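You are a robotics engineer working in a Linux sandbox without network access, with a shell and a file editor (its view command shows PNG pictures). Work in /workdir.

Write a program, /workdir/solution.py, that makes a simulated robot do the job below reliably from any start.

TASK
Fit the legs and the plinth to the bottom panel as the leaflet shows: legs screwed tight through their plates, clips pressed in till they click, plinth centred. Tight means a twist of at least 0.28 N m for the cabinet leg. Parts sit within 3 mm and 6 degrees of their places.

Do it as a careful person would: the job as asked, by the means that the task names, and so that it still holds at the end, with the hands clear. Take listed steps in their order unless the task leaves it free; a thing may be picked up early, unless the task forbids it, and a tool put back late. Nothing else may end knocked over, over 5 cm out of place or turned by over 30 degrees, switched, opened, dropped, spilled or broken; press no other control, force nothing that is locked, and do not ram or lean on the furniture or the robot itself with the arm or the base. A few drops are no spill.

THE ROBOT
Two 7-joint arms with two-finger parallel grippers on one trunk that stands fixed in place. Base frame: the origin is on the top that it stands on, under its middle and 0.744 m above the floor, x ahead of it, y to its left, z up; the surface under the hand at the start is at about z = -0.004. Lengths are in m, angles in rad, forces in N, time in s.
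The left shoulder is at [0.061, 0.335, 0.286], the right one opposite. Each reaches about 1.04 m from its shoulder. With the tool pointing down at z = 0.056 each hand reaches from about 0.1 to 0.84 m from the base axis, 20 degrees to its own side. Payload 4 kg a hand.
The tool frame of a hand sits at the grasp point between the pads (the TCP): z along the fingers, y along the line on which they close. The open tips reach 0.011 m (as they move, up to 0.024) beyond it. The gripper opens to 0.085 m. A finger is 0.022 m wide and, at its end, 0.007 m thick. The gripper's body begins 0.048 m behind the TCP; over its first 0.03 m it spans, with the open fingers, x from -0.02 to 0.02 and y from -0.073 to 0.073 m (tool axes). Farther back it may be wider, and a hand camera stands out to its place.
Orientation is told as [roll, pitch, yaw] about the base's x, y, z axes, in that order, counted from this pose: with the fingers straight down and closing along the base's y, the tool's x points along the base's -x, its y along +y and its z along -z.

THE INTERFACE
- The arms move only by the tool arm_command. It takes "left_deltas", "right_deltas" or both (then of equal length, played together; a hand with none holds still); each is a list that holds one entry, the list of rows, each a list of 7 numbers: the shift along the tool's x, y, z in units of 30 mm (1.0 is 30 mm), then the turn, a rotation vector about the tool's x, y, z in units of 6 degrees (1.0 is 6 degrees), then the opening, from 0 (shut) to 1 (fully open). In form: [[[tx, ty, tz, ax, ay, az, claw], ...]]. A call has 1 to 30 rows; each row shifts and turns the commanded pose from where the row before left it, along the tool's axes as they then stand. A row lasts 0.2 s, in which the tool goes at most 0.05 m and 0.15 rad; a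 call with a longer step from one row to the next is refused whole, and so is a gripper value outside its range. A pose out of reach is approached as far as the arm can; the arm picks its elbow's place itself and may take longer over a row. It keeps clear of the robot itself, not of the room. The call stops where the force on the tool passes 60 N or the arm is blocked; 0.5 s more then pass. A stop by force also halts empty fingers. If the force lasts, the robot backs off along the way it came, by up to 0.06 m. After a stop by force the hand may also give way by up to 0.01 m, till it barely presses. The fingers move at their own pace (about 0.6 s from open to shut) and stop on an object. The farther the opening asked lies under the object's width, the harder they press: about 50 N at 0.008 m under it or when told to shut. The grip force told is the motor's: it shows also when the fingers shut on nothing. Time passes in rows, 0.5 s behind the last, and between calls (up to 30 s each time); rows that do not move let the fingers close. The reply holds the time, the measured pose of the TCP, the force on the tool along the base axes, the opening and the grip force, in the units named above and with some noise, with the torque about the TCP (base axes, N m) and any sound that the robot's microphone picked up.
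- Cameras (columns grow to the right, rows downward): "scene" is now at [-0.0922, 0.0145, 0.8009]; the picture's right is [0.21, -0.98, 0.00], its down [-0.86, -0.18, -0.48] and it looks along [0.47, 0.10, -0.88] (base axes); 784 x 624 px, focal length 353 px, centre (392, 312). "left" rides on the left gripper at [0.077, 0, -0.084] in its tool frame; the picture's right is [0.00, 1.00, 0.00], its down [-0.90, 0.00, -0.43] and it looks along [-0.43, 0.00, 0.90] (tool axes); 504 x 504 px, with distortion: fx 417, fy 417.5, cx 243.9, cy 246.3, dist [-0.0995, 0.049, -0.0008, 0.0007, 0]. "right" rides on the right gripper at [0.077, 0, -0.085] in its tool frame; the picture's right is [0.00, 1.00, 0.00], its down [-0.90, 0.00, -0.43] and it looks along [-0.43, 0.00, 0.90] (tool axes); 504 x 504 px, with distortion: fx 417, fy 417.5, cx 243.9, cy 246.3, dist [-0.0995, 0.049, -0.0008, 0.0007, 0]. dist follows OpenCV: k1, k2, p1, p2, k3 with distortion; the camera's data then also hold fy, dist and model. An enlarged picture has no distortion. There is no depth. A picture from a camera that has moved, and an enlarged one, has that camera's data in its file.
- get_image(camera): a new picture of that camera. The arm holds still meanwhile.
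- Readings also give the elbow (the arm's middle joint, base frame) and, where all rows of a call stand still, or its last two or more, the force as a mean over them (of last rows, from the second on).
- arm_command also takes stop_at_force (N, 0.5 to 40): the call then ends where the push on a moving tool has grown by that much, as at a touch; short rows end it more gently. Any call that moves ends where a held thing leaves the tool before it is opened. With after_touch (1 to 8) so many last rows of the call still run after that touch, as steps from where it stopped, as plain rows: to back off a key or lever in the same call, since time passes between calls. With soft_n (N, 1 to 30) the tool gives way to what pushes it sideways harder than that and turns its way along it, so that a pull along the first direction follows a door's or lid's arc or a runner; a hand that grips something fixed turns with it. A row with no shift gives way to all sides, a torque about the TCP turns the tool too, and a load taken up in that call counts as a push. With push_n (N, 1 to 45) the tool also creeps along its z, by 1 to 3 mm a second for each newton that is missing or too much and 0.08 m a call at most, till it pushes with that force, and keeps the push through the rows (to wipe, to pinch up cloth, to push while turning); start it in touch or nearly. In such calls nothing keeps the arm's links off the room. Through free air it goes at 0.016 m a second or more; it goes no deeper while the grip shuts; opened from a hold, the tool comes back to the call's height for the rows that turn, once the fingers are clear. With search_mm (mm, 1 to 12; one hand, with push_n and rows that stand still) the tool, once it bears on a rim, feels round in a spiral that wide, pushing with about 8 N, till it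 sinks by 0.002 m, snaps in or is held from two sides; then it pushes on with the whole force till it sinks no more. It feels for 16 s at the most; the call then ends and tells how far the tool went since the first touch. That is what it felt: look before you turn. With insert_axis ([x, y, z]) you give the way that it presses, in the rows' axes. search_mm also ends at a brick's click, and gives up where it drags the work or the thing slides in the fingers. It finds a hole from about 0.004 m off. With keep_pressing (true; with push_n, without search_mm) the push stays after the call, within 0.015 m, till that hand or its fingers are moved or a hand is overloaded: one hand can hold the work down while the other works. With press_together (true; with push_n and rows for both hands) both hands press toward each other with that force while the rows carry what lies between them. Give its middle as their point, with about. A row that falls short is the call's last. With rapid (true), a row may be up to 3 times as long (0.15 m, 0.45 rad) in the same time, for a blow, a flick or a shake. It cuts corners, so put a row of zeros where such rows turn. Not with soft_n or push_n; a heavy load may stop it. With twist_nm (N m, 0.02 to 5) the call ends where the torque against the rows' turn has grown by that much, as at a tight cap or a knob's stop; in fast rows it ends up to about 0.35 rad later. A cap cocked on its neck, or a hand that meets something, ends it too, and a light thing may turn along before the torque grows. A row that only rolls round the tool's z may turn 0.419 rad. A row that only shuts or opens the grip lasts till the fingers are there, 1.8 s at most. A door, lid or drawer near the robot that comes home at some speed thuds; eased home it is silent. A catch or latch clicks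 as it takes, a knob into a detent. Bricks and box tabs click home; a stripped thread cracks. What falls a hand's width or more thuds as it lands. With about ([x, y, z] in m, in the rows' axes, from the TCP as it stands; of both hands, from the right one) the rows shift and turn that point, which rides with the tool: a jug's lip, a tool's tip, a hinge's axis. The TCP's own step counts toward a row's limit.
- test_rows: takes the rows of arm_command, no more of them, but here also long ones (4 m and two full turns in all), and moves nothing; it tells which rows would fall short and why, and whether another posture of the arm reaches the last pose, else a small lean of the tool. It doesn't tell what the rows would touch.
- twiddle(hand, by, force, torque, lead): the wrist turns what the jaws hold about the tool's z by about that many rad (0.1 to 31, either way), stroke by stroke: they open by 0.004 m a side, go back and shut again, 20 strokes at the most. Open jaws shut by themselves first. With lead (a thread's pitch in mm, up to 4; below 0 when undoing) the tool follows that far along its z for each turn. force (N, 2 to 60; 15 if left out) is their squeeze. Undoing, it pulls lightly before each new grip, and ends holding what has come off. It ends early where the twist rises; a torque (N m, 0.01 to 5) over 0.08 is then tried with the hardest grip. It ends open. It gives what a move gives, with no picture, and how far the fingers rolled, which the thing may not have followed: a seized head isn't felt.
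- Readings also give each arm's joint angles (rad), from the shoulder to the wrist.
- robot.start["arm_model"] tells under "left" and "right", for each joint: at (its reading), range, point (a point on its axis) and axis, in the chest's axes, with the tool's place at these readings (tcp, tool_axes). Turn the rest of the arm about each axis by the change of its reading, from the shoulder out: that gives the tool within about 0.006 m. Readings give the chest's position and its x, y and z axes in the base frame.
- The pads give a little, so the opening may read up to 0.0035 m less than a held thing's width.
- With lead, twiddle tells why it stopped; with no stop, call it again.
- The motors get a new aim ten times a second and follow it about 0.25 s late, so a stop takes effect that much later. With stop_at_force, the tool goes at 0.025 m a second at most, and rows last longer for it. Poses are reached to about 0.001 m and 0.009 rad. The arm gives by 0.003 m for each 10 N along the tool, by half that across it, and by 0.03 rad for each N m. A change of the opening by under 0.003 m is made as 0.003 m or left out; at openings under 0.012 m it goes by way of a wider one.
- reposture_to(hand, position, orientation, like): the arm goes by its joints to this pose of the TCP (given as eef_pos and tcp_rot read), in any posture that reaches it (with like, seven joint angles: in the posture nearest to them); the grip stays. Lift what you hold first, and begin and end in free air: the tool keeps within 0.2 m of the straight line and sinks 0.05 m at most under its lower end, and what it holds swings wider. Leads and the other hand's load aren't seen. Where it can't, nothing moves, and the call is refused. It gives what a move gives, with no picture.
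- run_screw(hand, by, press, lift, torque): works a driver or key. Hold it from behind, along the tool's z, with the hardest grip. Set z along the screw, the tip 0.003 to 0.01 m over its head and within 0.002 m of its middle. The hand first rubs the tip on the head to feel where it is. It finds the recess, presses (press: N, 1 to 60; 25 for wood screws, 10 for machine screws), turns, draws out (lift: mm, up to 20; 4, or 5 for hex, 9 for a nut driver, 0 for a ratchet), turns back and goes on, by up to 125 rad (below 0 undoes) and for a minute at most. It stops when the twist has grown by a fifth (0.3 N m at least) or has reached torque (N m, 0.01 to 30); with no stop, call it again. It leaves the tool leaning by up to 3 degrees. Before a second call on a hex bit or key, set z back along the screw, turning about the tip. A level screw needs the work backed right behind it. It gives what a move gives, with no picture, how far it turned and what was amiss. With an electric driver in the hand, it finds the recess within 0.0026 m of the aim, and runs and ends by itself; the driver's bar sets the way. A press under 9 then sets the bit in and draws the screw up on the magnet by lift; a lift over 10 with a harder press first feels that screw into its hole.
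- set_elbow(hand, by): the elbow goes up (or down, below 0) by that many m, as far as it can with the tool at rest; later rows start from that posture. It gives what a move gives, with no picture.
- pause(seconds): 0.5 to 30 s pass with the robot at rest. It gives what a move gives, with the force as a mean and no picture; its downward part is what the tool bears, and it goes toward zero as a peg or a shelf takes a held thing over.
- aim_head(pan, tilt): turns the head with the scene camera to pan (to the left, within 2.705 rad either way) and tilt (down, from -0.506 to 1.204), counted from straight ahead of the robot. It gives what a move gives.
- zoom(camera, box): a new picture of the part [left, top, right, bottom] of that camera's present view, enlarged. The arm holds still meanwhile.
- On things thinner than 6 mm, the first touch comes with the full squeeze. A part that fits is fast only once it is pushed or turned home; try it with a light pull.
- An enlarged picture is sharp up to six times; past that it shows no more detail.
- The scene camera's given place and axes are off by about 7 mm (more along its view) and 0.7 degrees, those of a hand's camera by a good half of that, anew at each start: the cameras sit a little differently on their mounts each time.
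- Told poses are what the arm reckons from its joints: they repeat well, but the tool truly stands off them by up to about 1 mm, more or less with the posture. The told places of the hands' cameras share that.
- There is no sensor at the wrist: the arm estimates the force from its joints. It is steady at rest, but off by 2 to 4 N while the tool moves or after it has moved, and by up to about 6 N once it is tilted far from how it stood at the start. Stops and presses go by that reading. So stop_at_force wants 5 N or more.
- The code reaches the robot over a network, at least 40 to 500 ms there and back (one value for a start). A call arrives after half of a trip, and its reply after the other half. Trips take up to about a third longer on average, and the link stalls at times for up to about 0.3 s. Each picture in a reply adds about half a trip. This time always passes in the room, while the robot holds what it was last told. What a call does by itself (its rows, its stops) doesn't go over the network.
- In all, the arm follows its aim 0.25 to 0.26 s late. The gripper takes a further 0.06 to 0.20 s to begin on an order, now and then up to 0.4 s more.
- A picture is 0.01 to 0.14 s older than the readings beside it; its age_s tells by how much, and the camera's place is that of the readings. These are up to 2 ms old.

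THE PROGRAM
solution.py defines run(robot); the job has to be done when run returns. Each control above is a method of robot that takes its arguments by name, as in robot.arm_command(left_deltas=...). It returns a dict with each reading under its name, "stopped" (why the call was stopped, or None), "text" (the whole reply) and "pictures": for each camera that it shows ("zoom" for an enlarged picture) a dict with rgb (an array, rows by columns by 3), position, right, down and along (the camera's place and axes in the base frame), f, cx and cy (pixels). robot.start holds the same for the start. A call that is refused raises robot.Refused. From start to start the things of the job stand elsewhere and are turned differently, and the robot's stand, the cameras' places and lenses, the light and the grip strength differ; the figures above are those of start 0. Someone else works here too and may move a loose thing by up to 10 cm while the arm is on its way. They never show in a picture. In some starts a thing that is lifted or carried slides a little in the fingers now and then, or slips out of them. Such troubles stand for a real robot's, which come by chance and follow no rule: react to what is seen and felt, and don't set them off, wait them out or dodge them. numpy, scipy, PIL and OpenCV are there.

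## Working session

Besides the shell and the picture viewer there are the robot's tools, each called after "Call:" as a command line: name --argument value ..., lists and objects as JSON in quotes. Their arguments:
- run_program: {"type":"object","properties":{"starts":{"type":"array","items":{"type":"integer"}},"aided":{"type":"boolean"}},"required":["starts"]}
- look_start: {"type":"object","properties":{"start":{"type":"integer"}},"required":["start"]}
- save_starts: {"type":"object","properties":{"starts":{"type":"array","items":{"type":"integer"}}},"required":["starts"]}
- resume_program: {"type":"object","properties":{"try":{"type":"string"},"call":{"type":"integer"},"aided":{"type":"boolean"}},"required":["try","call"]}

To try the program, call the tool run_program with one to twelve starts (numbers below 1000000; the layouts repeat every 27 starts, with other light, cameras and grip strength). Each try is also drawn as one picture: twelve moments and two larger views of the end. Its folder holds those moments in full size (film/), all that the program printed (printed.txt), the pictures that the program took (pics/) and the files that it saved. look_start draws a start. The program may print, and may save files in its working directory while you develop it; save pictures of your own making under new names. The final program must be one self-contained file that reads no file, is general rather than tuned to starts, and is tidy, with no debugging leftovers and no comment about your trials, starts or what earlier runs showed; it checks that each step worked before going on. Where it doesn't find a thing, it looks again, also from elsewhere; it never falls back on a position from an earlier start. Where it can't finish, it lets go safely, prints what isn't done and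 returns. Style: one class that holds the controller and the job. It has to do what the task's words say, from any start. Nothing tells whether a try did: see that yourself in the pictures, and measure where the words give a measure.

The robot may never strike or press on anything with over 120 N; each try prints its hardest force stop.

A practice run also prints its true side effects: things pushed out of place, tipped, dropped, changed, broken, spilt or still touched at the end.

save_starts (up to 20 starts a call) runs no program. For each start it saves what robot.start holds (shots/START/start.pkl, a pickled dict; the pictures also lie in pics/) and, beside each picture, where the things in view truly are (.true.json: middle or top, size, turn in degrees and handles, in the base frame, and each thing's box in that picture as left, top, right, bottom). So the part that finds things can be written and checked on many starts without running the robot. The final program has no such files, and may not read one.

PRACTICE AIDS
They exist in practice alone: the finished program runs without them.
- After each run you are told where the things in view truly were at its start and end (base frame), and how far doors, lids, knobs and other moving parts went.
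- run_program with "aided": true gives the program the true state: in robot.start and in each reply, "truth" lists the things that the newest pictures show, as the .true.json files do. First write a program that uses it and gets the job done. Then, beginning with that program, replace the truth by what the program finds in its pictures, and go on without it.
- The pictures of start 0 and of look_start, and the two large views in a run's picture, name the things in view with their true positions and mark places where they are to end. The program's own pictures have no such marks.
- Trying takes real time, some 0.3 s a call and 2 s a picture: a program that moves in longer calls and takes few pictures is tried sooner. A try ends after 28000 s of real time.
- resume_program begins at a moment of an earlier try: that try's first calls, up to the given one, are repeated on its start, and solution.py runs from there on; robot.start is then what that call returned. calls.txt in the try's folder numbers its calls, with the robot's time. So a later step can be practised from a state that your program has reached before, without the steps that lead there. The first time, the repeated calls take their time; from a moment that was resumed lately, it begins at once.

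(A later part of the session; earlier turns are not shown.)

```bash
cd /workdir && cat src/n_job.py dev/t12.py dev/t13.py
```

```text
    # ------------------------------------------------------------ what lies where

    def loose(self, kind):
        return [thing for thing in self.things if thing.kind == kind and thing.seat is None]

    def forget(self, thing):
        self.things = [other for other in self.things if other is not thing]

    def move_panel(self, pose):
        self.panel.pose, self.top = pose, pose[2, 3] - 0.016
        for thing in self.things:
            if thing.seat is not None:
                thing.pose = pose @ thing.seat

    def take_stock(self):
        """Survey the bench: the big things, the height of everything else, and the small parts."""
        start = make_view(self.robot.start["pictures"]["scene"])
        scans = self.survey(back_project(start, start.centre, 0), 0.62, 0.52)
        views = [view for scan in scans for view in scan]
        points = np.vstack([scan_points(scan, self.bench) for scan in scans])
        self.panel = find_board("panel", np.eye(4), views, points, self.bench, np.median(points[:, 2]) - 0.003, [])
        self.things = [self.panel]
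        self.move_panel(face_panel(self.panel.pose, views))
        for kind, tilts in (("plinth", [0]), ("plate holder", [0]), ("leg holder", [0, np.pi / 2])):
            thing = max((find_board(kind, lying, views, points, self.bench, self.top, self.things)
                         for lying in turn(X, tilts)), key=lambda thing: thing.merit)
            if thing.merit > 0.55:
                self.things.append(thing)
        self.things += [make_thing("rest", plinth.pose) for plinth in self.loose("plinth")]
        self.heights = height_map(points - self.top * Z, self.bench, self.things)
        for scan in scans:
            self.note_parts(scan)
        self.heights = height_map(points - self.top * Z, self.bench, self.things)
        self.map_obstacles()

    def note_parts(self, views, half=0.58):
        """Add the small parts that a scan shows; of two in one place the better fit stays."""
        middles = cells_round(-9 * (X + Y), 9 * (X + Y))[1]
        depth, along = middles @ self.bench.way[:2], (middles - self.panel.pose[:2, 3]) @ self.bench.along[:2]
        outside = (depth < self.bench.front + 0.01) | (depth > self.bench.back - 0.02) | (np.abs(along) > half)
        barred = np.maximum(self.heights, 0.01 * outside)
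        for part in find_parts(views, [thing for thing in self.things if thing.kind not in RESTING or thing.merit > 0.75],
                               barred, self.top):
            rivals = [thing for thing in self.things if thing.kind in RESTING and length(middle(thing) - middle(part)) < 0.028]
            if all(rival.merit < part.merit and rival.seat is None for rival in rivals):
                for rival in rivals:
                    self.forget(rival)
                self.things.append(part)

    def inspect(self, part):
        """Look at a part from close by. If it is no longer there, look round and raise."""
        self.map_obstacles()
        if part.kind == "plinth":
            views = self.scan(middle(part), 0.36)
            pose, share = fit_pose(SHAPES["plinth"], part.pose, views, (6, 4, 3, 2, 1.5, 1), LEVEL)
            seen = make_thing("plinth", pose, 1, share)
        else:
            views = self.scan(middle(part), 0.25)
            seen = polish(max(part_near((part.kind,), middle(part), views, self.top, 6), fit_part(part.kind, part.pose, views),
                              key=lambda thing: thing.merit), views)
        log('seen', seen.kind, show(seen.pose), seen.share, seen.merit, 'moved', (middle(seen) - middle(part)) * 1e3)
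        if seen.share < 0.3 or seen.merit < 0.55:
            self.forget(part)
            self.note_parts(self.scan(middle(part), 0.42))
            raise RuntimeError(f"the {part.kind} is not where it was")
        part.pose, part.merit = rolled_level(seen.pose) if part.kind == "leg" else seen.pose, max(seen.merit, 0.8)
        self.note_parts(views)

    # ------------------------------------------------------------ planning grasps

    def grasp_costs(self, hand, kind, poses, allowed, play):
        """For each part pose, each way that looks the same, and each grasp: its cost and the posture over it."""
        grasps = GRASPS[kind]
        tools = poses[:, None, None] @ SAME_WAYS[kind][:, None] @ grasps.pose
        costs, postures = np.full(tools.shape[:3], np.inf), np.zeros(tools.shape[:3] + (7,))
        gap = np.full(costs.shape, -1.0)
        near = length(place_of(tools, -0.31 * Z) - self.arm[hand].points[1])
        fine = allowed & (tools[..., 2, 2] < -0.3) & (np.abs(tools[..., 2, 1]) < 0.53) & (near < 0.74) & (near > 0.23)
        for width in np.unique(grasps.width):
            some = fine & (grasps.width == width)
            if some.any():
                balls = np.vstack([hand_balls(width + 2 * play), hand_balls(width)[[0, 2, 24, 26]]])
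                balls[:, 3] += 0.004 * (balls[:, 3] > 0.01)
                gap[some] = self.hand_gap(balls, tools[some])
        fine = gap > 0
        if fine.any():
            paths = np.stack([shift(HOVER * way_out(tools[fine])) @ tools[fine], tools[fine]], 1)
            postures[fine], costs[fine] = self.best_posture(hand, paths, None)
        return costs + 250 * (0.005 - gap).clip(0) + 2 * np.abs(tools[..., 2, 1]), postures

    def staging_poses(self, part):
        """Poses in which the part could be laid down on free places of the bench."""
        spots = grid(0.7, 1.0, 0, step=0.02) + 0.4 * X
        depth = spots @ self.bench.way
        spots = spots[(depth > self.bench.front + 0.08) & (depth < self.bench.back - 0.12) & (length(spots) > 0.17)]
        room = np.minimum(self.field[cell_of(spots)][:, 0] * 1e-3, self.field[cell_of(spots)][:, 12] * 6e-4)
        reach = np.array([(np.abs(length(spots - arm.points[0] * [1, 1, 0]) - 0.48) - 0.1).clip(0) for arm in self.arm.values()])
        chosen = []
        for strain in (reach.max(0), reach.max(0), reach[0], reach[1]):
            score = room.clip(0, 0.1) - 0.3 * strain - 0.02 * length(spots - place_of(self.panel.pose)) - (room < 0.055)
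            for spot in chosen:
                score -= length(spots - spot) < 0.12
            chosen.append(spots[score.argmax()])
        shape, poses = SHAPES[part.kind], []
        for lying in RESTING[part.kind][:2 if part.kind == "clip" else 1]:
            lying = lying @ shift(-middle_of(shape))
            lying = shift((self.top - apply(lying, shape.corners)[:, 2].min()) * Z) @ lying
            poses += [shift(spot) @ turn(Z, yaw) @ lying for spot in chosen for yaw in np.arange(12) * np.pi / 6]
        return np.array(poses)

    def plan(self, part, seats):
        """The next move of a part toward one of the seats: straight there, or to a place where it is gripped anew."""
        self.map_obstacles(part)
        kind, grasps = part.kind, GRASPS[part.kind]
        goals = self.panel.pose @ seats

        def table(poses, allowed, play):
            costs, postures = zip(*(self.grasp_costs(hand, kind, poses, allowed, play) for hand in HANDS))
            return np.stack(costs, 1), np.stack(postures, 1)

        wide, narrow = (table(part.pose[None], True, play) for play in (0.007, 0.0025))
        tight = narrow[0][0] + 1 < wide[0][0]
        picks = np.where(tight, narrow[0][0] + 1, wide[0][0]) + grasps.cost
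        over = np.where(tight[..., None], narrow[1][0], wide[1][0])
        picks += 0.15 * np.abs(over - np.array([self.posture(hand) for hand in HANDS])[:, None, None]).max(-1)
        places, above = table(goals, grasps.final, 0.003)
        if (picks.min(1) + places.min((0, 2))).min() > 6 and kind != "plinth":
            stages = self.staging_poses(part)
            costs, postures = table(stages, True, 0.007)
            handle = costs.min(2)
            rest = (handle + places.min((0, 2)) + grasps.cost).min((1, 2)) + 4
            rest = np.minimum(rest, (handle + (handle + rest[:, None, None]).min(0) + grasps.cost).min((1, 2)) + 4)
            goals, above = np.vstack([goals, stages]), np.vstack([above, postures])
            places = np.vstack([places, costs + rest[:, None, None, None]])
        rough = picks.min(1) + places.min(2)
        if rough.min() == np.inf:
            return None
        options = []
        for goal, h, g in zip(*np.unravel_index(np.argsort(rough, axis=None)[:60], rough.shape)):
            costs = (picks[h, :, g][:, None] + places[goal, h, :, g]
                     + 0.2 * np.abs(over[h, :, g][:, None] - above[goal, h, :, g]).max(-1))
            i, k = np.unravel_index(costs.argmin(), costs.shape)
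            options.append(SimpleNamespace(
                cost=costs.min(), hand=HANDS[h], grasp=grasps.pose[g], width=grasps.width[g], same=SAME_WAYS[kind][i],
                play=0.0025 if tight[h, i, g] else 0.007, over=over[h, i, g], goal=goals[goal] @ SAME_WAYS[kind][k],
                above=above[goal, h, k, g], seat=seats[goal] @ SAME_WAYS[kind][k] if goal < len(seats) else None))
        return min(options, key=lambda option: option.cost)

    # ------------------------------------------------------------ picking and placing

    def pick(self, part, plan):
        hand, shape = plan.hand, SHAPES[part.kind]
        self.map_obstacles()
        self.grip(hand, plan.width + 2 * plan.play)
        self.go(hand, plan.over)
        expected = part.pose @ plan.same
        views = [self.look(hand, apply(expected, shape.corners))]
        self.glide(hand, shift(0.03 * way_out(expected @ plan.grasp)) @ expected @ plan.grasp)
        views.append(self.look(hand, apply(expected, shape.corners)))
        pose, share = fit_pose(shape, expected, views, (3, 2, 1.5, 1, 0.7, 0.7), NEARLY)
        log('before grasp', show(inverse(expected) @ pose), share)
        if share < 0.25:
            raise RuntimeError(f"the {part.kind} has been moved")
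        stopped = self.line(hand, pose @ plan.grasp, 0.005, stop_at_force=10)
        self.grip(hand, 0)
        self.forget(part)
        self.held[hand] = make_thing(part.kind, inverse(plan.grasp))
        self.glide(hand, shift(0.08 * Z) @ self.tool(hand), 0.02)
        if abs(self.gap(hand) - plan.width) > 0.004:
            raise RuntimeError(f"the {part.kind} is not in the fingers")
        self.see_held(hand)

    def see_held(self, hand):
        held, shape = self.held[hand], SHAPES[self.held[hand].kind]
        view = self.look(hand, apply(self.tool(hand) @ held.pose, shape.corners))
        pose, share = fit_pose(shape, view.tool @ held.pose, [view], (3, 2, 1.5, 1, 0.7, 0.5, 0.4), NEARLY)
        log('in hand', show(inverse(view.tool @ held.pose) @ pose), share)
        held.pose = inverse(view.tool) @ pose

    def see_panel(self, hand):
        """A picture of the panel, blind where the held and the other parts hide it."""
        view, held = self.look(hand), self.held[hand]
        for thing in self.things + ([make_thing(held.kind, view.tool @ held.pose)] if held else []):
            if thing is not self.panel and thing.kind != "plate holder":
                view.blind |= silhouette(view, SHAPES[thing.kind], thing.pose, 0.003)
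        return view

    def locate_panel(self, views):
        pose, share = fit_pose(SHAPES["panel"], self.panel.pose, views, (6, 4, 3, 2, 1.2, 0.8, 0.8), LEVEL)
        log('panel', show(inverse(self.panel.pose) @ pose), share)
        self.move_panel(pose)

    def bring(self, plan, height):
        """Carry the held part over its seat, and find both again from there."""
        hand, held = plan.hand, self.held[plan.hand]
        self.map_obstacles()
        self.go(hand, plan.above)
        self.see_held(hand)
        views = [self.see_panel(hand)]
        self.locate_panel(views)
        self.glide(hand, shift(height * Z) @ self.panel.pose @ plan.seat @ inverse(held.pose), 0.015)
        self.locate_panel(views + [self.see_panel(hand)])
        return self.panel.pose @ plan.seat @ inverse(held.pose)

    def release(self, plan):
        hand = plan.hand
        self.grip(hand, plan.width + 0.007)
        held, self.held[hand] = self.held[hand], None
        held.pose = self.tool(hand) @ held.pose
        self.things.append(held)
        self.glide(hand, shift(HOVER * way_out(self.tool(hand))) @ self.tool(hand), 0.02)
        return held

    def free_seats(self, kind):
        taken = [place_of(thing.seat) for thing in self.things if thing.kind == kind and thing.seat is not None]
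        return np.array([seat for seat in SEATS[kind] if all(length(place_of(seat) - at) > 0.01 for at in taken)])

    def begin(self):
        for hand in HANDS:
            self.calibrate(hand)
        self.find_wall()
        for hand in HANDS:
            self.glide(hand, shift(max(0.36 - self.tool(hand)[2, 3], 0) * Z) @ self.tool(hand))
        self.take_stock()
exec(open('dev/lib.py').read())
log=lambda *a:None
print(len(hand_balls(0.03)),hand_balls(0.03)[[0,2,24,26]])
W={}
for run in DATA:
    far,near,b,tr=scans_of(run); j=offline(records(run)[9]); j.survey=lambda *a:far
    for s in far: prepare(s)
    t=time.time(); j.take_stock(); W[run]=(j.things,j.heights,j.top)
    print(run,round(time.time()-t),' '.join('%s%.2f'%(p.kind[0],p.merit) for p in sorted(j.things[5:],key=lambda p:(p.kind,-p.merit))))
pickle.dump(W,open('tmp/worlds.pkl','wb'))
exec(open('dev/lib.py').read())
log=lambda *a:None
W=pickle.load(open('tmp/worlds.pkl','rb'))
for run in DATA:
    if len(sys.argv)>1 and run.split('start')[1] not in sys.argv[1:]: continue
    j=offline(records(run)[9]); j.things,j.heights,j.top=W[run]; j.panel=j.things[0]; line=run[9:]; t=time.time()
    for kind in SEATS:
        line+=' |'
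        parts=sorted(j.loose(kind),key=lambda p:-p.merit)[:len(SEATS[kind])]; fails=0
        while parts and fails<len(parts):
            p=parts.pop(0)
            for k in range(4):
                pl=j.plan(p,j.free_seats(kind))
                if pl is None: line+=' NONE%s'%np.round(middle(p)[:2],2); parts.append(p); fails+=1; break
                p.pose=pl.goal; line+=' %s%.1f'%(pl.hand[0],pl.cost); fails=0
                if pl.seat is not None: p.seat=pl.seat; break
                line+='>'
    print(line,round(time.time()-t),flush=True)
```

```bash
cd /workdir && cat src/c_vision.py src/e_arm.py
```

```text
# ---------------------------------------------------------------- pictures

def make_view(picture, correction=np.eye(4)):
    """A picture with its camera's pose, and its colours as brightness, redness and yellowness."""
    pose = shift(picture["position"])
    pose[:3, :3] = Rotation.from_matrix(np.c_[picture["right"], picture["down"], picture["along"]]).as_matrix()
    mix = np.array([[0.3, 0.4, 0.3], [1, -1, 0], [0, 1, -1]], np.float32)
    colour = cv2.transform(np.log(np.asarray(picture["rgb"], np.float32) + 10), mix)
    soft = cv2.GaussianBlur(colour, (0, 0), 0.7) * np.float32([0.9, 1.5, 1.1])
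    return SimpleNamespace(rgb=picture["rgb"], colour=colour, soft=soft, pose=pose @ correction, f=picture["f"],
                           centre=np.array([picture["cx"], picture["cy"]]) - 0.5,
                           size=np.array(colour.shape[1::-1]), blind=np.zeros(colour.shape[:2], np.uint8))


def project(view, points):
    local = (points - view.pose[:3, 3]) @ view.pose[:3, :3]
    return local[..., :2] / np.maximum(local[..., 2:], 1e-3) * view.f + view.centre


def back_project(view, pixels, height):
    """Where the rays through the pixels meet the level plane at that height."""
    flat = (np.asarray(pixels, float) - view.centre) / view.f
    rays = np.concatenate([flat, np.ones_like(flat[..., :1])], -1) @ view.pose[:3, :3].T
    eye = view.pose[:3, 3]
    return eye + rays * ((height - eye[2]) / np.minimum(rays[..., 2], -1e-3))[..., None]


def in_sight(view, pixels, border=2):
    ok = ((pixels > border) & (pixels < view.size - 1 - border)).all(-1)
    index = np.where(ok[..., None], pixels, 0).round().astype(int)
    return ok & (view.blind[index[..., 1], index[..., 0]] == 0)


def hide(view, corners):
    """Mark the part of the picture that a convex body hides."""
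    local = apply(inverse(view.pose), corners)
    pixels = local[:, :2] / np.maximum(local[:, 2], 0.05 * length(local))[:, None] * view.f + view.centre
    cv2.fillConvexPoly(view.blind, cv2.convexHull(pixels.round().astype(np.int32)), 1)


def hide_balls(view, balls):
    ring = lathe([(1, 0)], sides=16)
    for ball in balls:
        sight = ball[:3] - place_of(view.pose)
        if sight @ view.pose[:3, 2] > 0.3 * length(sight) and length(sight) > 1.2 * ball[3]:
            across = unit(np.cross(sight, view.pose[:3, 0]))
            axes = np.array([across, np.cross(unit(sight), across), unit(sight)])
            hide(view, ball[:3] + (1.08 * ball[3] + 0.004) * ring @ axes)


def sample(image, pixels):
    pixels = np.asarray(pixels, np.float32)
    return cv2.remap(image, pixels, None, cv2.INTER_LINEAR, borderMode=cv2.BORDER_REPLICATE)


def visible_edges(shape, eye):
    """The numbers of the edge points that an eye (in the shape's frame) sees."""
    sight = eye - shape.edge
    front1, front2 = (sight * shape.n1).sum(1) > 0, (sight * shape.n2).sum(1) > 0
    index = np.flatnonzero((front1 != front2) | (front1 & shape.sharp))
    return index[~crossed(shape.solids, shape.edge[index], eye)]


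def drawn_edges(shape, pose, view):
    """The shape's edge points in a picture: numbers, pixels, normals, and whether they are on the outline."""
    eye = place_of(inverse(pose) @ view.pose)
    index = visible_edges(shape, eye)
    index = index[in_sight(view, project(view, apply(pose, shape.edge[index])))]
    points = shape.edge[index]
    pixels = project(view, apply(pose, points))
    along = unit(project(view, apply(pose, points + 0.1 * shape.along[index])) - pixels)
    sight = unit(points - eye)
    side = 4e-4 * unit(np.cross(sight, shape.along[index]))
    outline = ~(crossed(shape.solids, points + side + 0.4 * sight, eye)
                & crossed(shape.solids, points - side + 0.4 * sight, eye))
    return index, pixels, along[:, ::-1] * [1, -1], outline


def find_edges(image, pixels, normals, reach):
    """For each pixel the offset along its normal to the best sharp edge within reach, and that edge's contrast."""
    steps = np.arange(-int(reach / 0.5) - 7, int(reach / 0.5) + 8) * 0.6
    line = pixels[:, None] + steps[:, None] * normals[:, None]
    aside = (normals[:, ::-1] * [1, -1])[:, None]
    profile = sum(sample(image, line + k * aside) for k in (-2.4, -0.8, 0.8, 2.4)) / 4
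    change = profile[:, 4:] - profile[:, :-4]
    around = ((change[:, 8:] + change[:, :-8]) * unit(change[:, 4:-4])).sum(2) / 2
    size, steps = length(change[:, 4:-4]), steps[7:-7]
    peak = (size[:, 1:-1] >= size[:, :-2]) & (size[:, 1:-1] >= size[:, 2:])
    contrast = peak * (size - around.clip(0) - 0.025).clip(0)[:, 1:-1]
    rows, best = np.arange(len(pixels)), (contrast / (contrast + 0.15) * np.exp(-(steps / reach) ** 2)).argmax(1)
    a, b, c = (size[rows, best + k] for k in range(3))
    return steps[best] + 0.3 * ((a - c) / np.minimum(a - 2 * b + c, -1e-9)).clip(-1, 1), contrast[rows, best]


def fit_pose(shape, pose, views, spans=(4, 3, 2, 1.2, 0.8, 0.6), slack=None):
    """Draw the shape's edges on to those in the pictures, looking as far as the spans (mm) say.

    slack is the 6x6 stiffness that ties the pose (shift and turn in its own frame) to the first guess.
    Returns the pose and the share of the edges that were found in place.
    """
    guess = pose
    slack = np.diag([0.02 ** -2] * 3 + [0.4 ** -2] * 3) if slack is None else slack
    share = 0.0
    for span in np.array(spans) * 1e-3:
        off = inverse(guess) @ pose
        matrix, vector = slack.copy(), -slack @ np.r_[place_of(off), turn_of(off)]
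        found = total = 0.0
        for view in views:
            index, pixels, normals, outline = drawn_edges(shape, pose, view)
            if len(index) < 8:
                continue
            points = shape.edge[index]
            scale = view.f / length(apply(pose, points) - place_of(view.pose)).mean()
            reach = max(span * scale, 2.5)
            offset, contrast = find_edges(view.soft, pixels, normals, reach)
            worth = np.where(outline, 1.0, 0.5)
            trust = contrast ** 2 / (contrast ** 2 + 0.04 ** 2) / (1 + (offset / (0.4 * reach)) ** 2) ** 2
            moves = [np.broadcast_to(axis, points.shape) for axis in np.eye(3)] + [np.cross(axis, points) for axis in np.eye(3)]
            slopes = np.stack([((project(view, apply(pose, points + 1e-5 * move)) - pixels) * normals).sum(1) * 1e5
                               for move in moves], 1)
            weighted = slopes.T * worth * trust / reach ** 2
            matrix += weighted @ slopes
            vector += weighted @ offset
            found, total = found + worth @ trust, total + worth.sum()
        if total == 0:
            return guess, 0.0
        step = np.linalg.solve(matrix, vector)
        pose, share = pose @ shift(step[:3]) @ turn(step[3:]), found / total
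    return pose, share


def scaled(image, zoom):
    return cv2.resize(image, None, fx=zoom, fy=zoom, interpolation=cv2.INTER_AREA)


def edge_maps(image):
    """For eight directions, how near each pixel is to an edge across it."""
    image = (image - 0.8 * cv2.GaussianBlur(image, (0, 0), 2)) * np.float32([1.3, 2.2, 1.6])
    across, down = (cv2.Sobel(image, cv2.CV_32F, k, 1 - k, scale=0.25) for k in (1, 0))
    cosine, sine = (across ** 2 - down ** 2).sum(2), (2 * across * down).sum(2)
    power = np.hypot(cosine, sine) + 1e-9
    maps = []
    for angle in np.arange(8) * np.pi / 4:
        agree = ((cosine * np.cos(angle) + sine * np.sin(angle)) / power).clip(0) ** 2
        spread = cv2.dilate((agree * power / (power + 0.12 ** 2)).astype(np.float32), np.ones((3, 3)))
        maps.append(cv2.GaussianBlur(spread, (0, 0), 0.8))
    return np.array(maps)


def score_shifts(maps, zoom, view, points, layers, shifts):
    """For each shift of the points, the mean of the maps' values under them."""
    pixels = (project(view, points.astype(np.float32) + shifts[:, None].astype(np.float32)) + 0.5) * zoom
    column, row = np.moveaxis(pixels.astype(int), -1, 0)
    return maps[layers, row.clip(0, maps.shape[1] - 1), column.clip(0, maps.shape[2] - 1)].mean(1)


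def direction_layers(normals):
    return np.round(heading(normals) * 8 / np.pi).astype(int) % 8


def grid(*spans, step):
    """Shifts in steps, up to each span either way."""
    return block(*[np.arange(-(span // step), span // step + 1) * step for span in spans])


# ---------------------------------------------------------------- the arms

def other_hand(hand):
    return HANDS[hand == "left"]


def make_arm(model, chest):
    """The arm's joint axes and tool pose with all joints at zero, where it stands straight up."""
    pose, points, axes = chest, [], []
    for at, point, axis in zip(model["at"], np.array(model["point"]), unit(np.array(model["axis"]))):
        points.append(place_of(pose, point))
        axes.append(pose[:3, :3] @ axis)
        pose = pose @ shift(point) @ turn(axis, -at) @ shift(-point)
    tool = shift(model["tcp"])
    tool[:3, :3] = Rotation.from_matrix(np.transpose(model["tool_axes"])).as_matrix()
    low, high = np.transpose(model["range"])
    return SimpleNamespace(points=np.array(points), axes=np.array(axes), tool=pose @ tool, low=low, high=high,
                           sense=np.sign(np.sum(axes, 1)))


def forward(arm, angles):
    """For postures (n, 7): the joints' places (n, 7, 3) and the tool's poses (n, 4, 4)."""
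    pose, places = np.tile(np.eye(4), (len(angles), 1, 1)), []
    for point, axis, angle in zip(arm.points, arm.axes, np.transpose(angles)):
        places.append(place_of(pose, point))
        pose = pose @ (shift(point) @ turn(axis, angle) @ shift(-point))
    return np.stack(places, 1), pose @ arm.tool


def solve_posture(arm, poses, swing):
    """Postures for tool poses (n, 4, 4), the elbow swung aside from its top by swing; and their room to the limits."""
    shoulder, elbow, wrist = arm.points[[1, 3, 5], 2]
    upper, fore = elbow - shoulder, wrist - elbow
    span = place_of(poses, (0, 0, wrist - arm.tool[2, 3])) - [*arm.points[0, :2], shoulder]
    far, way = length(span), unit(span)
    bend = np.arccos(((far ** 2 - upper ** 2 - fore ** 2) / (2 * upper * fore)).clip(-1, 1))
    rise = np.arctan2(fore * np.sin(bend), upper + fore * np.cos(bend))[:, None]
    top = unit(Z - way * way[:, 2:])
    swing = np.broadcast_to(swing, far.shape)[:, None]
    up = np.cos(rise) * way + np.sin(rise) * (np.cos(swing) * top + np.sin(swing) * np.cross(way, top))
    out = span - upper * up
    lean = np.where(((out - up * (out * up).sum(1, keepdims=True))[:, :2] * up[:, :2]).sum(1) >= 0, 1, -1)
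    q1, q2 = heading(up * lean[:, None]), lean * np.arccos(up[:, 2].clip(-1, 1))
    frame = (turn(Z, q1) @ turn(Y, q2))[:, :3, :3]
    q3 = heading(np.einsum("nji,nj->ni", frame, out))
    frame = frame @ (turn(Z, q3) @ turn(Y, bend))[:, :3, :3]
    rest = np.swapaxes(frame, 1, 2) @ poses[:, :3, :3] @ arm.tool[:3, :3].T
    flip = np.where(np.abs(heading(rest[:, :, 2])) < 2.0, 1, -1)
    q5, q6 = heading(rest[:, :, 2] * flip[:, None]), flip * np.arccos(rest[:, 2, 2].clip(-1, 1))
    q7 = np.arctan2(flip * rest[:, 2, 1], -flip * rest[:, 2, 0])
    angles = np.stack([q1, q2, q3, bend, q5, q6, q7], 1) * arm.sense
    return angles, np.minimum(np.minimum(angles - arm.low, arm.high - angles).min(1), bend - 0.2)


def hand_balls(opening):
    """Balls (x, y, z, radius) in the tool's frame that fill the fingers, the gripper, its cameras and the wrist."""
    y, z = opening * 500, finger_reach(opening) * 1e3
    half = [(x, y + 3.3, z - back, 4) for x, back in ((-6, 4), (0, 4), (6, 4), (-7.3, 9), (7.3, 9), (-7.3, 15),
                                                      (7.3, 15), (-7.3, 23), (7.3, 23), (-7.3, 32), (7.3, 32))]
    half += [(0, y + 7, z - 19, 7.5), (0, y + 8, z - 29, 9)]
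    half += [(x, y + 11, z - 46, 13) for x in (-7, 7)] + [(x, y / 2 + 12, z / 2 - 57, 14) for x in (-7, 7)]
    half += [(0, y + 20, z - 53, 11), (0, 0.6 * y + 40, z / 2 - 57, 12), (0, 0.3 * y + 53, -76, 16), (0, 42, -88, 20)]
    half += [(0, 20, -75, 26), (81, 10, -92, 27), (58, 25, -168, 28)]
    middle = [(0, 0, -105, 39), (0, 0, -135, 42), (45, 0, -120, 25), (0, 0, -170, 48), (0, 0, -215, 48),
              (0, 0, -260, 52), (0, 0, -310, 62)]
    return np.vstack([half, np.multiply(half, [1, -1, 1, 1]), middle]) * 1e-3


def carried_balls(balls, poses):
    centres = apply(poses, balls[:, :3])
    return np.concatenate([centres, np.broadcast_to(balls[:, 3:], centres.shape[:-1] + (1,))], -1)


def link_balls(places):
    """Balls (n, m, 4) that fill the upper arm and the forearm."""
    balls = []
    for a, b, parts in ((1, 3, ((0.2, 62), (0.4, 52), (0.6, 52), (0.8, 62), (1, 75))),
                        (3, 5, ((0.2, 62), (0.4, 52), (0.6, 48), (0.8, 52)))):
        for share, radius in parts:
            balls.append(np.c_[places[:, a] + share * (places[:, b] - places[:, a]), np.full(len(places), radius * 1e-3)])
    return np.stack(balls, 1)


def column_balls(arm, above=0.0):
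    """Balls that fill the column on which the arm stands, and so much room above it."""
    x, y, top = *arm.points[0, :2], arm.points[1, 2]
    return np.array([(x, y, z, 0.052) for z in np.arange(0, top - 0.05, 0.03)]
                    + [(x, y, top + z, 0.072) for z in np.arange(0, above + 0.01, 0.05)])


MAST_BALLS = np.vstack([np.linspace((-0.015, 0, 0.12, 0.035), (-0.19, 0, 0.75, 0.06), 20),
                        [(0, 0, 0.015, 0.055), (0.035, 0, 0.07, 0.04), (-0.04, 0, 0.08, 0.05), (-0.1, 0, 0.8, 0.15)]])


def ball_gap(balls, others):
    """The least gap between each set of balls (n, m, 4) and the other balls (k, 4)."""
    flat = balls.reshape(-1, 4)
    square = (flat[:, :3] ** 2).sum(1)[:, None] - 2 * flat[:, :3] @ others[:, :3].T + (others[:, :3] ** 2).sum(1)
    return ((np.sqrt(square.clip(0)) - others[:, 3]).min(1) - flat[:, 3]).reshape(balls.shape[:2]).min(1)
```

```bash
cd /workdir && cat src/d_room.py src/f_find.py
```

```text
# ---------------------------------------------------------------- the room

BENCH_DEPTH = 0.8
TALLEST = 0.28
LEAFLET_SLOPE = 1.9
CELL = 0.0025
MAP_CORNER = np.array([-0.5, -1.25])
MAP_SIZE = (680, 1000)
LEVELS = np.array([6, 10, 14, 16, 19, 22, 25, 28, 32, 36, 40, 44, 52, 64, 82, 92, 104, 125, 155, 195, 240, 280]) * 1e-3


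def cell_of(points):
    index = np.floor((points[..., :2] - MAP_CORNER) / CELL).astype(int).clip(0, np.subtract(MAP_SIZE, 1))
    return index[..., 0], index[..., 1]


def cells_round(low, high):
    """The slices of the height map that cover a box, and the middles of their cells."""
    (i0, j0), (i1, j1) = cell_of(low), cell_of(high)
    return np.s_[i0:i1 + 1, j0:j1 + 1], (np.moveaxis(np.mgrid[i0:i1 + 1, j0:j1 + 1], 0, -1) + 0.5) * CELL + MAP_CORNER


def stamp(heights, shape, pose):
    """Raise the height map to the top of a shape."""
    for corners, planes in zip(shape.pieces, shape.solids):
        corners, planes = apply(pose, corners), planes @ inverse(pose)
        box, middles = cells_round(corners.min(0), corners.max(0))
        rate = np.where(np.abs(planes[:, 2]) < 1e-6, 1e-6, planes[:, 2])
        at = -(middles @ planes[:, :2].T + planes[:, 3]) / rate
        top, bottom = at[..., rate > 0].min(-1), at[..., rate < 0].max(-1)
        heights[box] = np.maximum(heights[box], np.where(top >= bottom, top, 0))


def distance_field(heights):
    """For each cell and level, how far (mm) it is to the nearest thing that stands so high."""
    limits = (LEVELS + np.r_[0.003, LEVELS[:-1]]) / 2
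    slices = [cv2.convertScaleAbs(cv2.distanceTransform((heights < limit).astype(np.uint8), cv2.DIST_L2, 5).clip(0, 100),
                                  alpha=CELL * 1e3) for limit in limits]
    return cv2.merge(slices)


def field_gap(field, balls):
    """The gap between each ball, its height counted from the bench, and the things in the height map."""
    aside = (field[cell_of(balls)].astype(np.float32) * 1e-3 - CELL / 2).clip(0)
    above = (balls[..., 2:3] - LEVELS).astype(np.float32).clip(0)
    return np.sqrt((aside ** 2 + above ** 2).min(-1)) - balls[..., 3]


def find_bench(views):
    """The bench is a reddish strip: the way toward the wall, and how far along it its two edges lie."""
    cell = 0.006
    xs, ys = np.meshgrid(np.arange(-0.6, 1.3, cell), np.arange(-1.3, 1.3, cell), indexing="ij")
    ground = np.stack([xs, ys, 0 * xs], -1)
    slope, count = np.zeros(xs.shape + (2,)), np.zeros(xs.shape)
    for view in views:
        pixels = project(view, ground)
        seen = cv2.erode(in_sight(view, pixels).astype(np.uint8), np.ones((7, 7))) > 0
        warmth = cv2.GaussianBlur(sample(cv2.GaussianBlur(view.colour, (0, 0), 1), pixels) @ [0, 1, 0.25], (0, 0), 1)
        slope += np.stack(np.gradient(warmth), -1) * seen[..., None]
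        count += seen
    slope /= np.maximum(count, 1)[..., None]
    strong = length(slope) > 0.006
    spots, rising, weight = ground[strong], unit(slope[strong]), np.minimum(length(slope[strong]) / 0.02, 1)
    marks = np.arange(-0.5, 1.0, cell)
    options = []
    for angle in np.radians(np.arange(-80, 80, 0.5)):
        way = np.array([np.cos(angle), np.sin(angle), 0])
        agree = rising @ way[:2]
        votes = np.histogram(spots @ way, marks, weights=weight * np.sign(agree) * (np.abs(agree) > 0.95))[0]
        votes = np.convolve(votes, [1, 2, 3, 2, 1], "same")
        middle = marks[:-1] + cell / 2
        depth = middle[None] - middle[:, None]
        score = np.sqrt(votes.clip(0))[:, None] + np.sqrt((-votes).clip(0))[None]
        score *= (np.abs(depth - BENCH_DEPTH) < 0.035) & (middle[:, None] < 0.05)
        front, back = np.unravel_index(score.argmax(), score.shape)
        options.append((score.max(), angle, middle[front], middle[back]))
    _, angle, front, back = max(options)
    return SimpleNamespace(way=turn(Z, angle)[:3, 0], along=turn(Z, angle)[:3, 1], front=front, back=back)


def smooth_costs(costs, image):
    """Semi-global matching: each pixel's costs, plus those of the cheapest ways to it along its row and column."""
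    total = np.zeros_like(costs)
    for order, step in itertools.product(((0, 1, 2), (1, 0, 2)), (1, -1)):
        lines, sums, shades = (array.transpose(order)[::step] for array in (costs, total, image))
        jumps = (30 + 330 * np.exp(-length(np.diff(shades, axis=0)) / 0.05)).astype(np.int16)[..., None]
        way = lines[0].copy()
        for line, result, jump in zip(lines[1:], sums[1:], jumps):
            way -= way.min(1, keepdims=True)
            near = cv2.erode(way, np.ones((1, 3), np.uint8))
            way = line + np.minimum(np.minimum(way, near + 14), jump)
            result += way
    return total


def stereo_heights(views, levels):
    """For each pixel of the first view, at half size: the level where the views agree best, and if that is sure."""
    def warp(view, height):
        lens = np.array([[view.f, 0, view.centre[0] - 0.5], [0, view.f, view.centre[1] - 0.5], [0, 0, 2]])
        return lens @ (inverse(view.pose) @ shift(height * Z))[:3, [0, 1, 3]]

    def features(view):
        small = scaled(cv2.GaussianBlur(view.colour, (0, 0), 1.0), 0.5)
        slopes = [cv2.Sobel(small[..., 0], cv2.CV_32F, k, 1 - k, scale=0.25) for k in (1, 0)]
        blind = cv2.dilate(view.blind, np.ones((5, 5)))[::2, ::2] > 0
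        layers = [12 * slope / (np.abs(slope) + 0.025) + 40 * slope for slope in slopes] + [90 * small[..., 1], 50 * small[..., 2]]
        return small, np.where(blind[..., None], np.float32(1e4), cv2.merge(layers))

    (image, first), *others = map(features, views)
    costs, shared = [], []
    for height in levels:
        back = np.linalg.inv(warp(views[0], height))
        apart = np.array([cv2.transform(cv2.absdiff(first, cv2.warpPerspective(
            layers, warp(view, height) @ back, first.shape[1::-1], flags=cv2.INTER_LINEAR | cv2.WARP_INVERSE_MAP,
            borderValue=(1e4,) * 4)), np.ones((1, 4))) for view, (_, layers) in zip(views[1:], others)])
        valid = (apart < 500) & (first[..., 0] < 500)
        apart = np.where(valid, np.minimum(apart, 36), np.float32(9))
        costs.append(cv2.blur(apart.min(0) + apart.mean(0), (3, 3)).astype(np.int16))
        shared.append(valid.any(0))
    costs = np.stack(costs, -1)
    best = cv2.medianBlur(smooth_costs(costs, image).argmin(2).astype(np.uint8), 3)
    rows, columns = np.indices(best.shape)
    sure = np.array(shared)[best, rows, columns] & shared[0] & (cv2.blur(costs[rows, columns, best], (5, 5)) < 36)
    rough = cv2.morphologyEx(image[..., 0], cv2.MORPH_GRADIENT, np.ones((3, 3))) > 0.12
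    rough = cv2.dilate((rough & sure).astype(np.uint8), np.ones((7, 7))) > 0
    sure &= cv2.filterSpeckles(np.where(sure, best.astype(np.int16), -9), -9, 40, 2)[0] >= 0
    return levels[best], sure, rough


def scan_points(views, bench):
    """The points of the surfaces that three views from near one another show."""
    eye = place_of(views[0].pose)[2]
    levels = eye - 1 / np.arange(1 / (eye + 0.022), 1 / max(eye - TALLEST, 0.45 * eye), 0.012 / eye)
    heights, sure, rough = stereo_heights(views, levels)
    pixels = np.moveaxis(np.indices(heights.shape)[::-1], 0, -1) * 2 + 0.5
    depth = back_project(views[0], pixels, 0) @ bench.way
    sure &= (depth > bench.front + 0.01) & (rough | (depth < bench.back - 0.03))
    return back_project(views[0], pixels, heights)[sure]


def height_map(points, bench, things):
    """How high each cell is filled by other than the known things; a wide unseen area counts as high."""
    heights = np.full(MAP_SIZE, -1, np.float32)
    np.maximum.at(heights, cell_of(points), np.where(points[:, 2] > 0.024, points[:, 2], 0))
    away, nearest = distance_transform_edt(heights < 0, CELL, return_indices=True)
    heights = cv2.medianBlur(heights[tuple(nearest)], 5)
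    modelled = np.zeros_like(heights)
    for thing in things:
        stamp(modelled, SHAPES[thing.kind], shift(0.03 * Z) @ thing.pose)
    heights[heights < cv2.dilate(modelled, np.ones((21, 21)))] = 0
    middles = cells_round(-9 * (X + Y), 9 * (X + Y))[1]
    depth, along = middles @ bench.way[:2], middles @ bench.along[:2]
    _, labels, sizes, _ = cv2.connectedComponentsWithStats((heights > 0).astype(np.uint8))
    heights[sizes[labels, cv2.CC_STAT_AREA] * CELL ** 2 < 0.004] = 0
    for label in np.unique(labels[(np.abs(heights - 0.09) < 0.02) & (depth > bench.back - 0.22)]):
        # A leaflet leans on toward the wall, also where its top was out of sight.
        face = (labels == label) & (heights > 0.04) & (heights < 0.12)
        foot = np.median((depth - heights / LEAFLET_SLOPE)[face & (depth < np.percentile(depth[face], 10) + 0.07)])
        first, last = np.percentile(along[face], (0.5, 99.5))
        wedge = (along > first - 0.01) & (along < last + 0.01)
        heights = np.maximum(heights, wedge * (depth - foot + 0.008) * LEAFLET_SLOPE)
    return (np.maximum(heights, 3 * (away - 0.07)).clip(0, TALLEST) * (depth > bench.front)).astype(np.float32)


# ---------------------------------------------------------------- finding things

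LEVEL = np.diag([0.02 ** -2] * 3 + [0.001 ** -2] * 2 + [0.4 ** -2])
NEARLY = np.diag([0.003 ** -2] * 3 + [0.08 ** -2] * 3)
RESTING = {
    "plate": [turn(X, 0), turn(X, 0.44), turn(X, -0.44), turn(Y, -0.44)],
    "leg": [turn(Y, 1.45), turn(Y, 1.75), turn(Y, 0), turn(Y, np.pi)],
    "clip": [turn(X, np.pi / 2), turn(Y, np.pi / 2), turn(X, np.pi), turn(X, 0), turn(X, 1.9), turn(X, 0.8)],
}


def make_thing(kind, pose, merit=1.0, share=1.0):
    """A thing on the bench; once it is fitted, seat is its pose in the panel's frame."""
    return SimpleNamespace(kind=kind, pose=pose, share=share, merit=merit, seat=None)


def middle_of(shape):
    return (shape.corners.min(0) + shape.corners.max(0)) / 2


def middle(thing):
    return place_of(thing.pose, middle_of(SHAPES[thing.kind]))


def seen_share(view, shape, pose):
    return in_sight(view, project(view, apply(pose, shape.skin))).mean()


def find_board(kind, lying, views, points, bench, top, taken):
    """A box that lies on the bench, by the outline of its upper face in the views and the points at its height."""
    shape, cell = SHAPES[kind], 0.003
    corners = apply(lying, shape.corners)
    half, height = np.ptp(corners, axis=0)[:2] / 2, top + np.ptp(corners[:, 2])
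    frame = (shift(points.mean(0) @ bench.along * bench.along + (bench.back - BENCH_DEPTH / 2) * bench.way + height * Z)
             @ turn(Z, heading(bench.way)) @ shift([-140 * cell, -270 * cell, 0]))
    spots = apply(frame, np.moveaxis(np.mgrid[:280, :540, :1], 0, -1)[:, :, 0] * cell)
    evidence, count = 0, 0.3
    for view in views:
        pixels = project(view, spots)
        seen = cv2.erode(in_sight(view, pixels).astype(np.float32), np.ones((5, 5)))
        evidence += seen * edge_maps(sample(cv2.GaussianBlur(view.colour, (0, 0), 1), pixels))
        count += seen
    local = apply(inverse(frame), points)
    filled = np.histogramdd(local, (np.arange(281) * cell, np.arange(541) * cell, (-0.016, 0.016, 0.035, 0.1)))[0]
    filled = cv2.blur((filled > 0).astype(np.float32), (13, 13))
    evidence *= np.where(filled[..., 0] > 0.06, 1, 0.6) * (filled[..., 2] < 0.2) / count
    for thing in taken:
        local = apply(inverse(thing.pose), spots)[..., :2]
        evidence[:, (np.abs(local) < SHAPES[thing.kind].corners.max(0)[:2] + 0.005).all(-1)] = 0
    evidence = np.pad(evidence, ((0, 0), (66, 66), (66, 66)))
    rim = np.array([[(s, t), (1, 0)] if first else [(t, s), (0, 1)]
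                    for first in (0, 1) for s in (-1, 1) for t in np.linspace(-0.95, 0.95, int(half[first] / 0.01) + 3)])
    best, yaws = np.zeros(spots.shape[:2]), np.zeros(spots.shape[:2])
    for yaw in np.arange(150) * np.pi / 150:
        axes = turn(Z, yaw)[:2, :2].T
        offsets = (rim[:, 0] * half @ axes / cell).round().astype(int) + 66
        score = sum(evidence[layer, i:i + best.shape[0], j:j + best.shape[1]]
                    for (i, j), layer in zip(offsets, direction_layers((rim[:, 1] @ axes)[:, ::-1]))) / len(rim)
        yaws, best = np.where(score > best, yaw, yaws), np.maximum(score, best)
    peak = np.unravel_index(best.argmax(), best.shape)
    upper = (corners.min(0) + corners.max(0)) / 2 + np.ptp(corners[:, 2]) / 2 * Z
    pose = shift(spots[peak]) @ turn(Z, yaws[peak] + heading(bench.way)) @ shift(-upper) @ lying
    useful = sorted(views, key=lambda view: -seen_share(view, shape, pose))[:8]
    axes = np.kron(np.eye(2), lying[:3, :3])
    return make_thing(kind, fit_pose(shape, pose, useful, (6, 4, 3, 3), axes.T @ LEVEL @ axes)[0], best.max())


def face_panel(pose, views):
    """The panel's pose, turned half round if the clips' holes are on its other side."""
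    holes = np.array(PANEL_HOLES)[-4:, :3] * 1e-3
    poses, depth = pose @ turn(Z, [0, np.pi]), 0
    for view in views:
        dips = cv2.dilate(cv2.morphologyEx(view.colour[..., 0], cv2.MORPH_BLACKHAT, np.ones((9, 9))), np.ones((5, 5)))
        pixels = project(view, apply(poses, holes))
        depth += (sample(dips, pixels).clip(0, 0.3) * in_sight(view, pixels)).sum(1)
    return poses[depth.argmax()]


def colour_maps(view):
    """How well each pixel suits a dark, a red and a metal surface, against the bench's own colour."""
    bright, red, yellow = cv2.split(cv2.GaussianBlur(view.colour, (0, 0), 1.0))
    warm = (red + yellow > 0.35) & (view.blind == 0)
    bench = np.median(view.colour[warm][::7], axis=0) if warm.mean() > 0.03 else np.array([4.8, 0.35, 0.35])
    plain = ((0.62 - (red + yellow) / (bench[1] + bench[2])) / 0.25).clip(0, 1) * (red + yellow > -0.45)
    dark = ((bench[0] + 0.35 - bright) / 0.4).clip(0, 1)
    ruddy = ((red - 0.6 * yellow - max(bench[1] - 0.6 * bench[2], 0.08) - 0.12) / 0.15).clip(0, 1)
    return np.array([plain * dark, ruddy, plain], np.float32)


def rate_part(shape, pose, views):
    """How well the pictures' colours suit a part in that pose, and cease to at its outline."""
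    rates = []
    for view in views:
        eye = place_of(inverse(pose) @ view.pose)
        index = np.flatnonzero(((eye - shape.skin) * shape.outward).sum(1) > 0)
        index = index[~crossed(shape.solids, shape.skin[index], eye)]
        pixels = project(view, apply(pose, shape.skin[index]))
        index, pixels = index[in_sight(view, pixels)], pixels[in_sight(view, pixels)].round().astype(int)
        if len(index) > 20:
            inner = silhouette(view, shape, pose, 0.002)
            outer = silhouette(view, shape, pose, 0.007) & ~inner & (view.blind == 0)
            beyond = view.suits[shape.colour.min()][outer]
            rates.append(view.suits[shape.colour[index], pixels[:, 1], pixels[:, 0]].mean() - beyond.sum() / (len(beyond) + 1))
    return np.mean(rates) if rates else 0.0


def silhouette(view, shape, pose, margin):
    mask = np.zeros(view.blind.shape, np.uint8)
    width = int(2 * margin * view.f / length(place_of(pose) - place_of(view.pose))) + 1
    for corners in shape.pieces:
        hull = cv2.convexHull(project(view, apply(pose, corners)).clip(-9999, 9999).round().astype(np.int32))
        cv2.fillConvexPoly(mask, hull, 1)
        cv2.polylines(mask, [hull], True, 1, min(width, 200))
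    return mask > 0


def guess_poses(kind, view, spot, top):
    """The poses of a part at rest near the spot that suit one picture best, with their scores."""
    shape, reach, side = SHAPES[kind], 18, 75
    zoom = length(spot - place_of(view.pose)) / view.f / (0.0011 if kind == "clip" else 0.0019)
    centre = project(view, spot)
    pixels = centre + np.moveaxis(np.mgrid[-side:side + 1, -side:side + 1][::-1], 0, -1) / zoom
    blind = ~in_sight(view, pixels)
    maps = np.concatenate([edge_maps(sample(cv2.GaussianBlur(view.colour, (0, 0), 0.4 / zoom), pixels)),
                           [sample(suits, pixels) for suits in view.suits]])
    maps[:, blind] = 0.3
    windows = np.lib.stride_tricks.sliding_window_view(maps, (2 * reach + 1,) * 2, (1, 2))
    guesses = []
    for lying in RESTING[kind]:
        round_about = kind == "leg" and abs(lying[2, 2]) > 0.9
        found = []
        for yaw in np.linspace(0, 2 * np.pi, 1 if round_about else 40 if kind == "leg" else 24, endpoint=False):
            pose = turn(Z, yaw) @ lying @ shift(-shape.skin.mean(0))
            height = top + 0.003 - apply(pose, shape.corners)[:, 2].min()
            placed = shift(back_project(view, centre, height)) @ pose
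            eye = place_of(inverse(placed) @ view.pose)
            edges = visible_edges(shape, eye)[::2]
            skin = np.flatnonzero((unit(eye - shape.skin) * shape.outward).sum(1) > 0.3)[:50]
            at = project(view, apply(placed, np.vstack([shape.edge[edges], shape.skin[skin]])))
            along = project(view, apply(placed, shape.edge[edges] + shape.along[edges])) - at[:len(edges)]
            layers = np.r_[direction_layers(along[:, ::-1] * [1, -1]), 8 + shape.colour[skin]]
            column, row = (((at - centre) * zoom).round().astype(int) + side - reach).clip(0, 2 * (side - reach)).T
            weights = np.r_[np.full(len(edges), 1 / len(edges)), np.full(len(skin), 0.6 / len(skin))]
            scores = np.tensordot(weights.astype(np.float32), windows[layers, row, column], 1)
            offset = np.array(np.unravel_index(scores.argmax(), scores.shape))[::-1] - reach
            found.append((scores.max(), shift(back_project(view, centre + offset / zoom, height)) @ pose))
        peaks = [found[k] for k in range(len(found)) if found[k][0] >= max(found[k - 1][0], found[(k + 1) % len(found)][0])]
        usual = 0.1 if lying is RESTING[kind][0] else 0
        guesses += [(score + usual, pose) for score, pose in sorted(peaks, key=lambda guess: -guess[0])[:2]]
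    return sorted(guesses, key=lambda guess: -guess[0])


def settle_depth(shape, pose, views):
    """Slide a guess along the first view's line of sight to where the other views see the part."""
    sight = unit(place_of(views[0].pose) - place_of(pose))
    shifts = np.arange(-0.012, 0.05, 0.003)[:, None] * sight
    scores = -0.5 * length(shifts)
    for view in views[1:]:
        index, _, normals, _ = drawn_edges(shape, pose, view)
        if len(index) > 20:
            scores += score_shifts(view.edges, view.zoom, view, apply(pose, shape.edge[index]), direction_layers(normals), shifts)
    return shift(shifts[scores.argmax()]) @ pose


def fit_part(kind, pose, views, rough=4.0):
    shape = SHAPES[kind]
    pose, share = fit_pose(shape, pose, views, np.geomspace(rough, 0.8, 6))
    seen = min(1, 0.3 + np.mean([seen_share(view, shape, pose) for view in views]))
    return make_thing(kind, pose, (share + 0.5 * rate_part(shape, pose, views)) * seen, share)


def polish(part, views):
    """Fit the part again from poses round the one found, for as long as that gives a better fit."""
    for _ in range(3):
        pivot, sight = middle(part), unit(middle(part) - place_of(views[0].pose))
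        nudges = [*turn(np.vstack([np.eye(3), -np.eye(3)]), np.full(6, 0.2)), shift(0.008 * sight), shift(-0.008 * sight)]
        best = max((fit_part(part.kind, shift(pivot) @ nudge @ shift(-pivot) @ part.pose, views, 3) for nudge in nudges),
                   key=lambda other: other.merit)
        if best.merit < part.merit + 0.015:
            break
        part = best
    return part


def prepare(views):
    for view in views:
        view.zoom = min(1.0, place_of(view.pose)[2] / view.f / 0.0012)
        view.suits, view.edges = colour_maps(view), edge_maps(scaled(view.colour, view.zoom))


def part_near(kinds, spot, views, top, tries):
    guesses = sorted([(*guess, kind) for kind in kinds for guess in guess_poses(kind, views[0], spot, top)[:tries - 1]],
                     key=lambda guess: -guess[0])
    return max((fit_part(kind, settle_depth(SHAPES[kind], pose, views), views) for _, pose, kind in guesses[:tries]),
               key=lambda part: part.merit)


def find_parts(views, known, barred, top):
    """The small parts in a scan that are not yet known, but for where the height map barred hides the bench."""
    view, found = views[0], []
    pixels = np.moveaxis(np.indices(view.blind.shape)[::-1], 0, -1)[::4, ::4]
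    hidden = sum(barred[cell_of(back_project(view, pixels, top + z))] > z for z in np.arange(0, 0.2, 0.03))
    free = (view.blind == 0) & (cv2.resize(hidden.astype(np.uint8), view.size) == 0)
    plain = view.suits[METAL]
    for thing in known:
        covered = silhouette(view, SHAPES[thing.kind], thing.pose, 0.005)
        if thing.kind == "panel" or "holder" in thing.kind:
            plain = np.where(covered, view.suits[DARK], plain)
        elif thing.kind != "rest":
            free &= ~covered
    scale = view.f / (place_of(view.pose)[2] - top)
    for suits, kinds, width in ((view.suits[RED], ("clip",), 0.02), (plain, ("plate", "leg"), 0.034)):
        left = suits * free
        for _ in range(9):
            blobs = cv2.GaussianBlur(left, (0, 0), 0.35 * width * scale, borderType=cv2.BORDER_CONSTANT)
            _, most, _, pixel = cv2.minMaxLoc(blobs)
            if most < 0.33:
                break
            part = part_near(kinds, back_project(view, pixel, top + 0.02), views, top, 4)
            cv2.circle(left, pixel, int(0.7 * width * scale), 0, -1)
            if part.share > 0.3 and part.merit > 0.4:
                left[silhouette(view, SHAPES[part.kind], part.pose, 0.004)] = 0
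                found.append(part)
    return found
```

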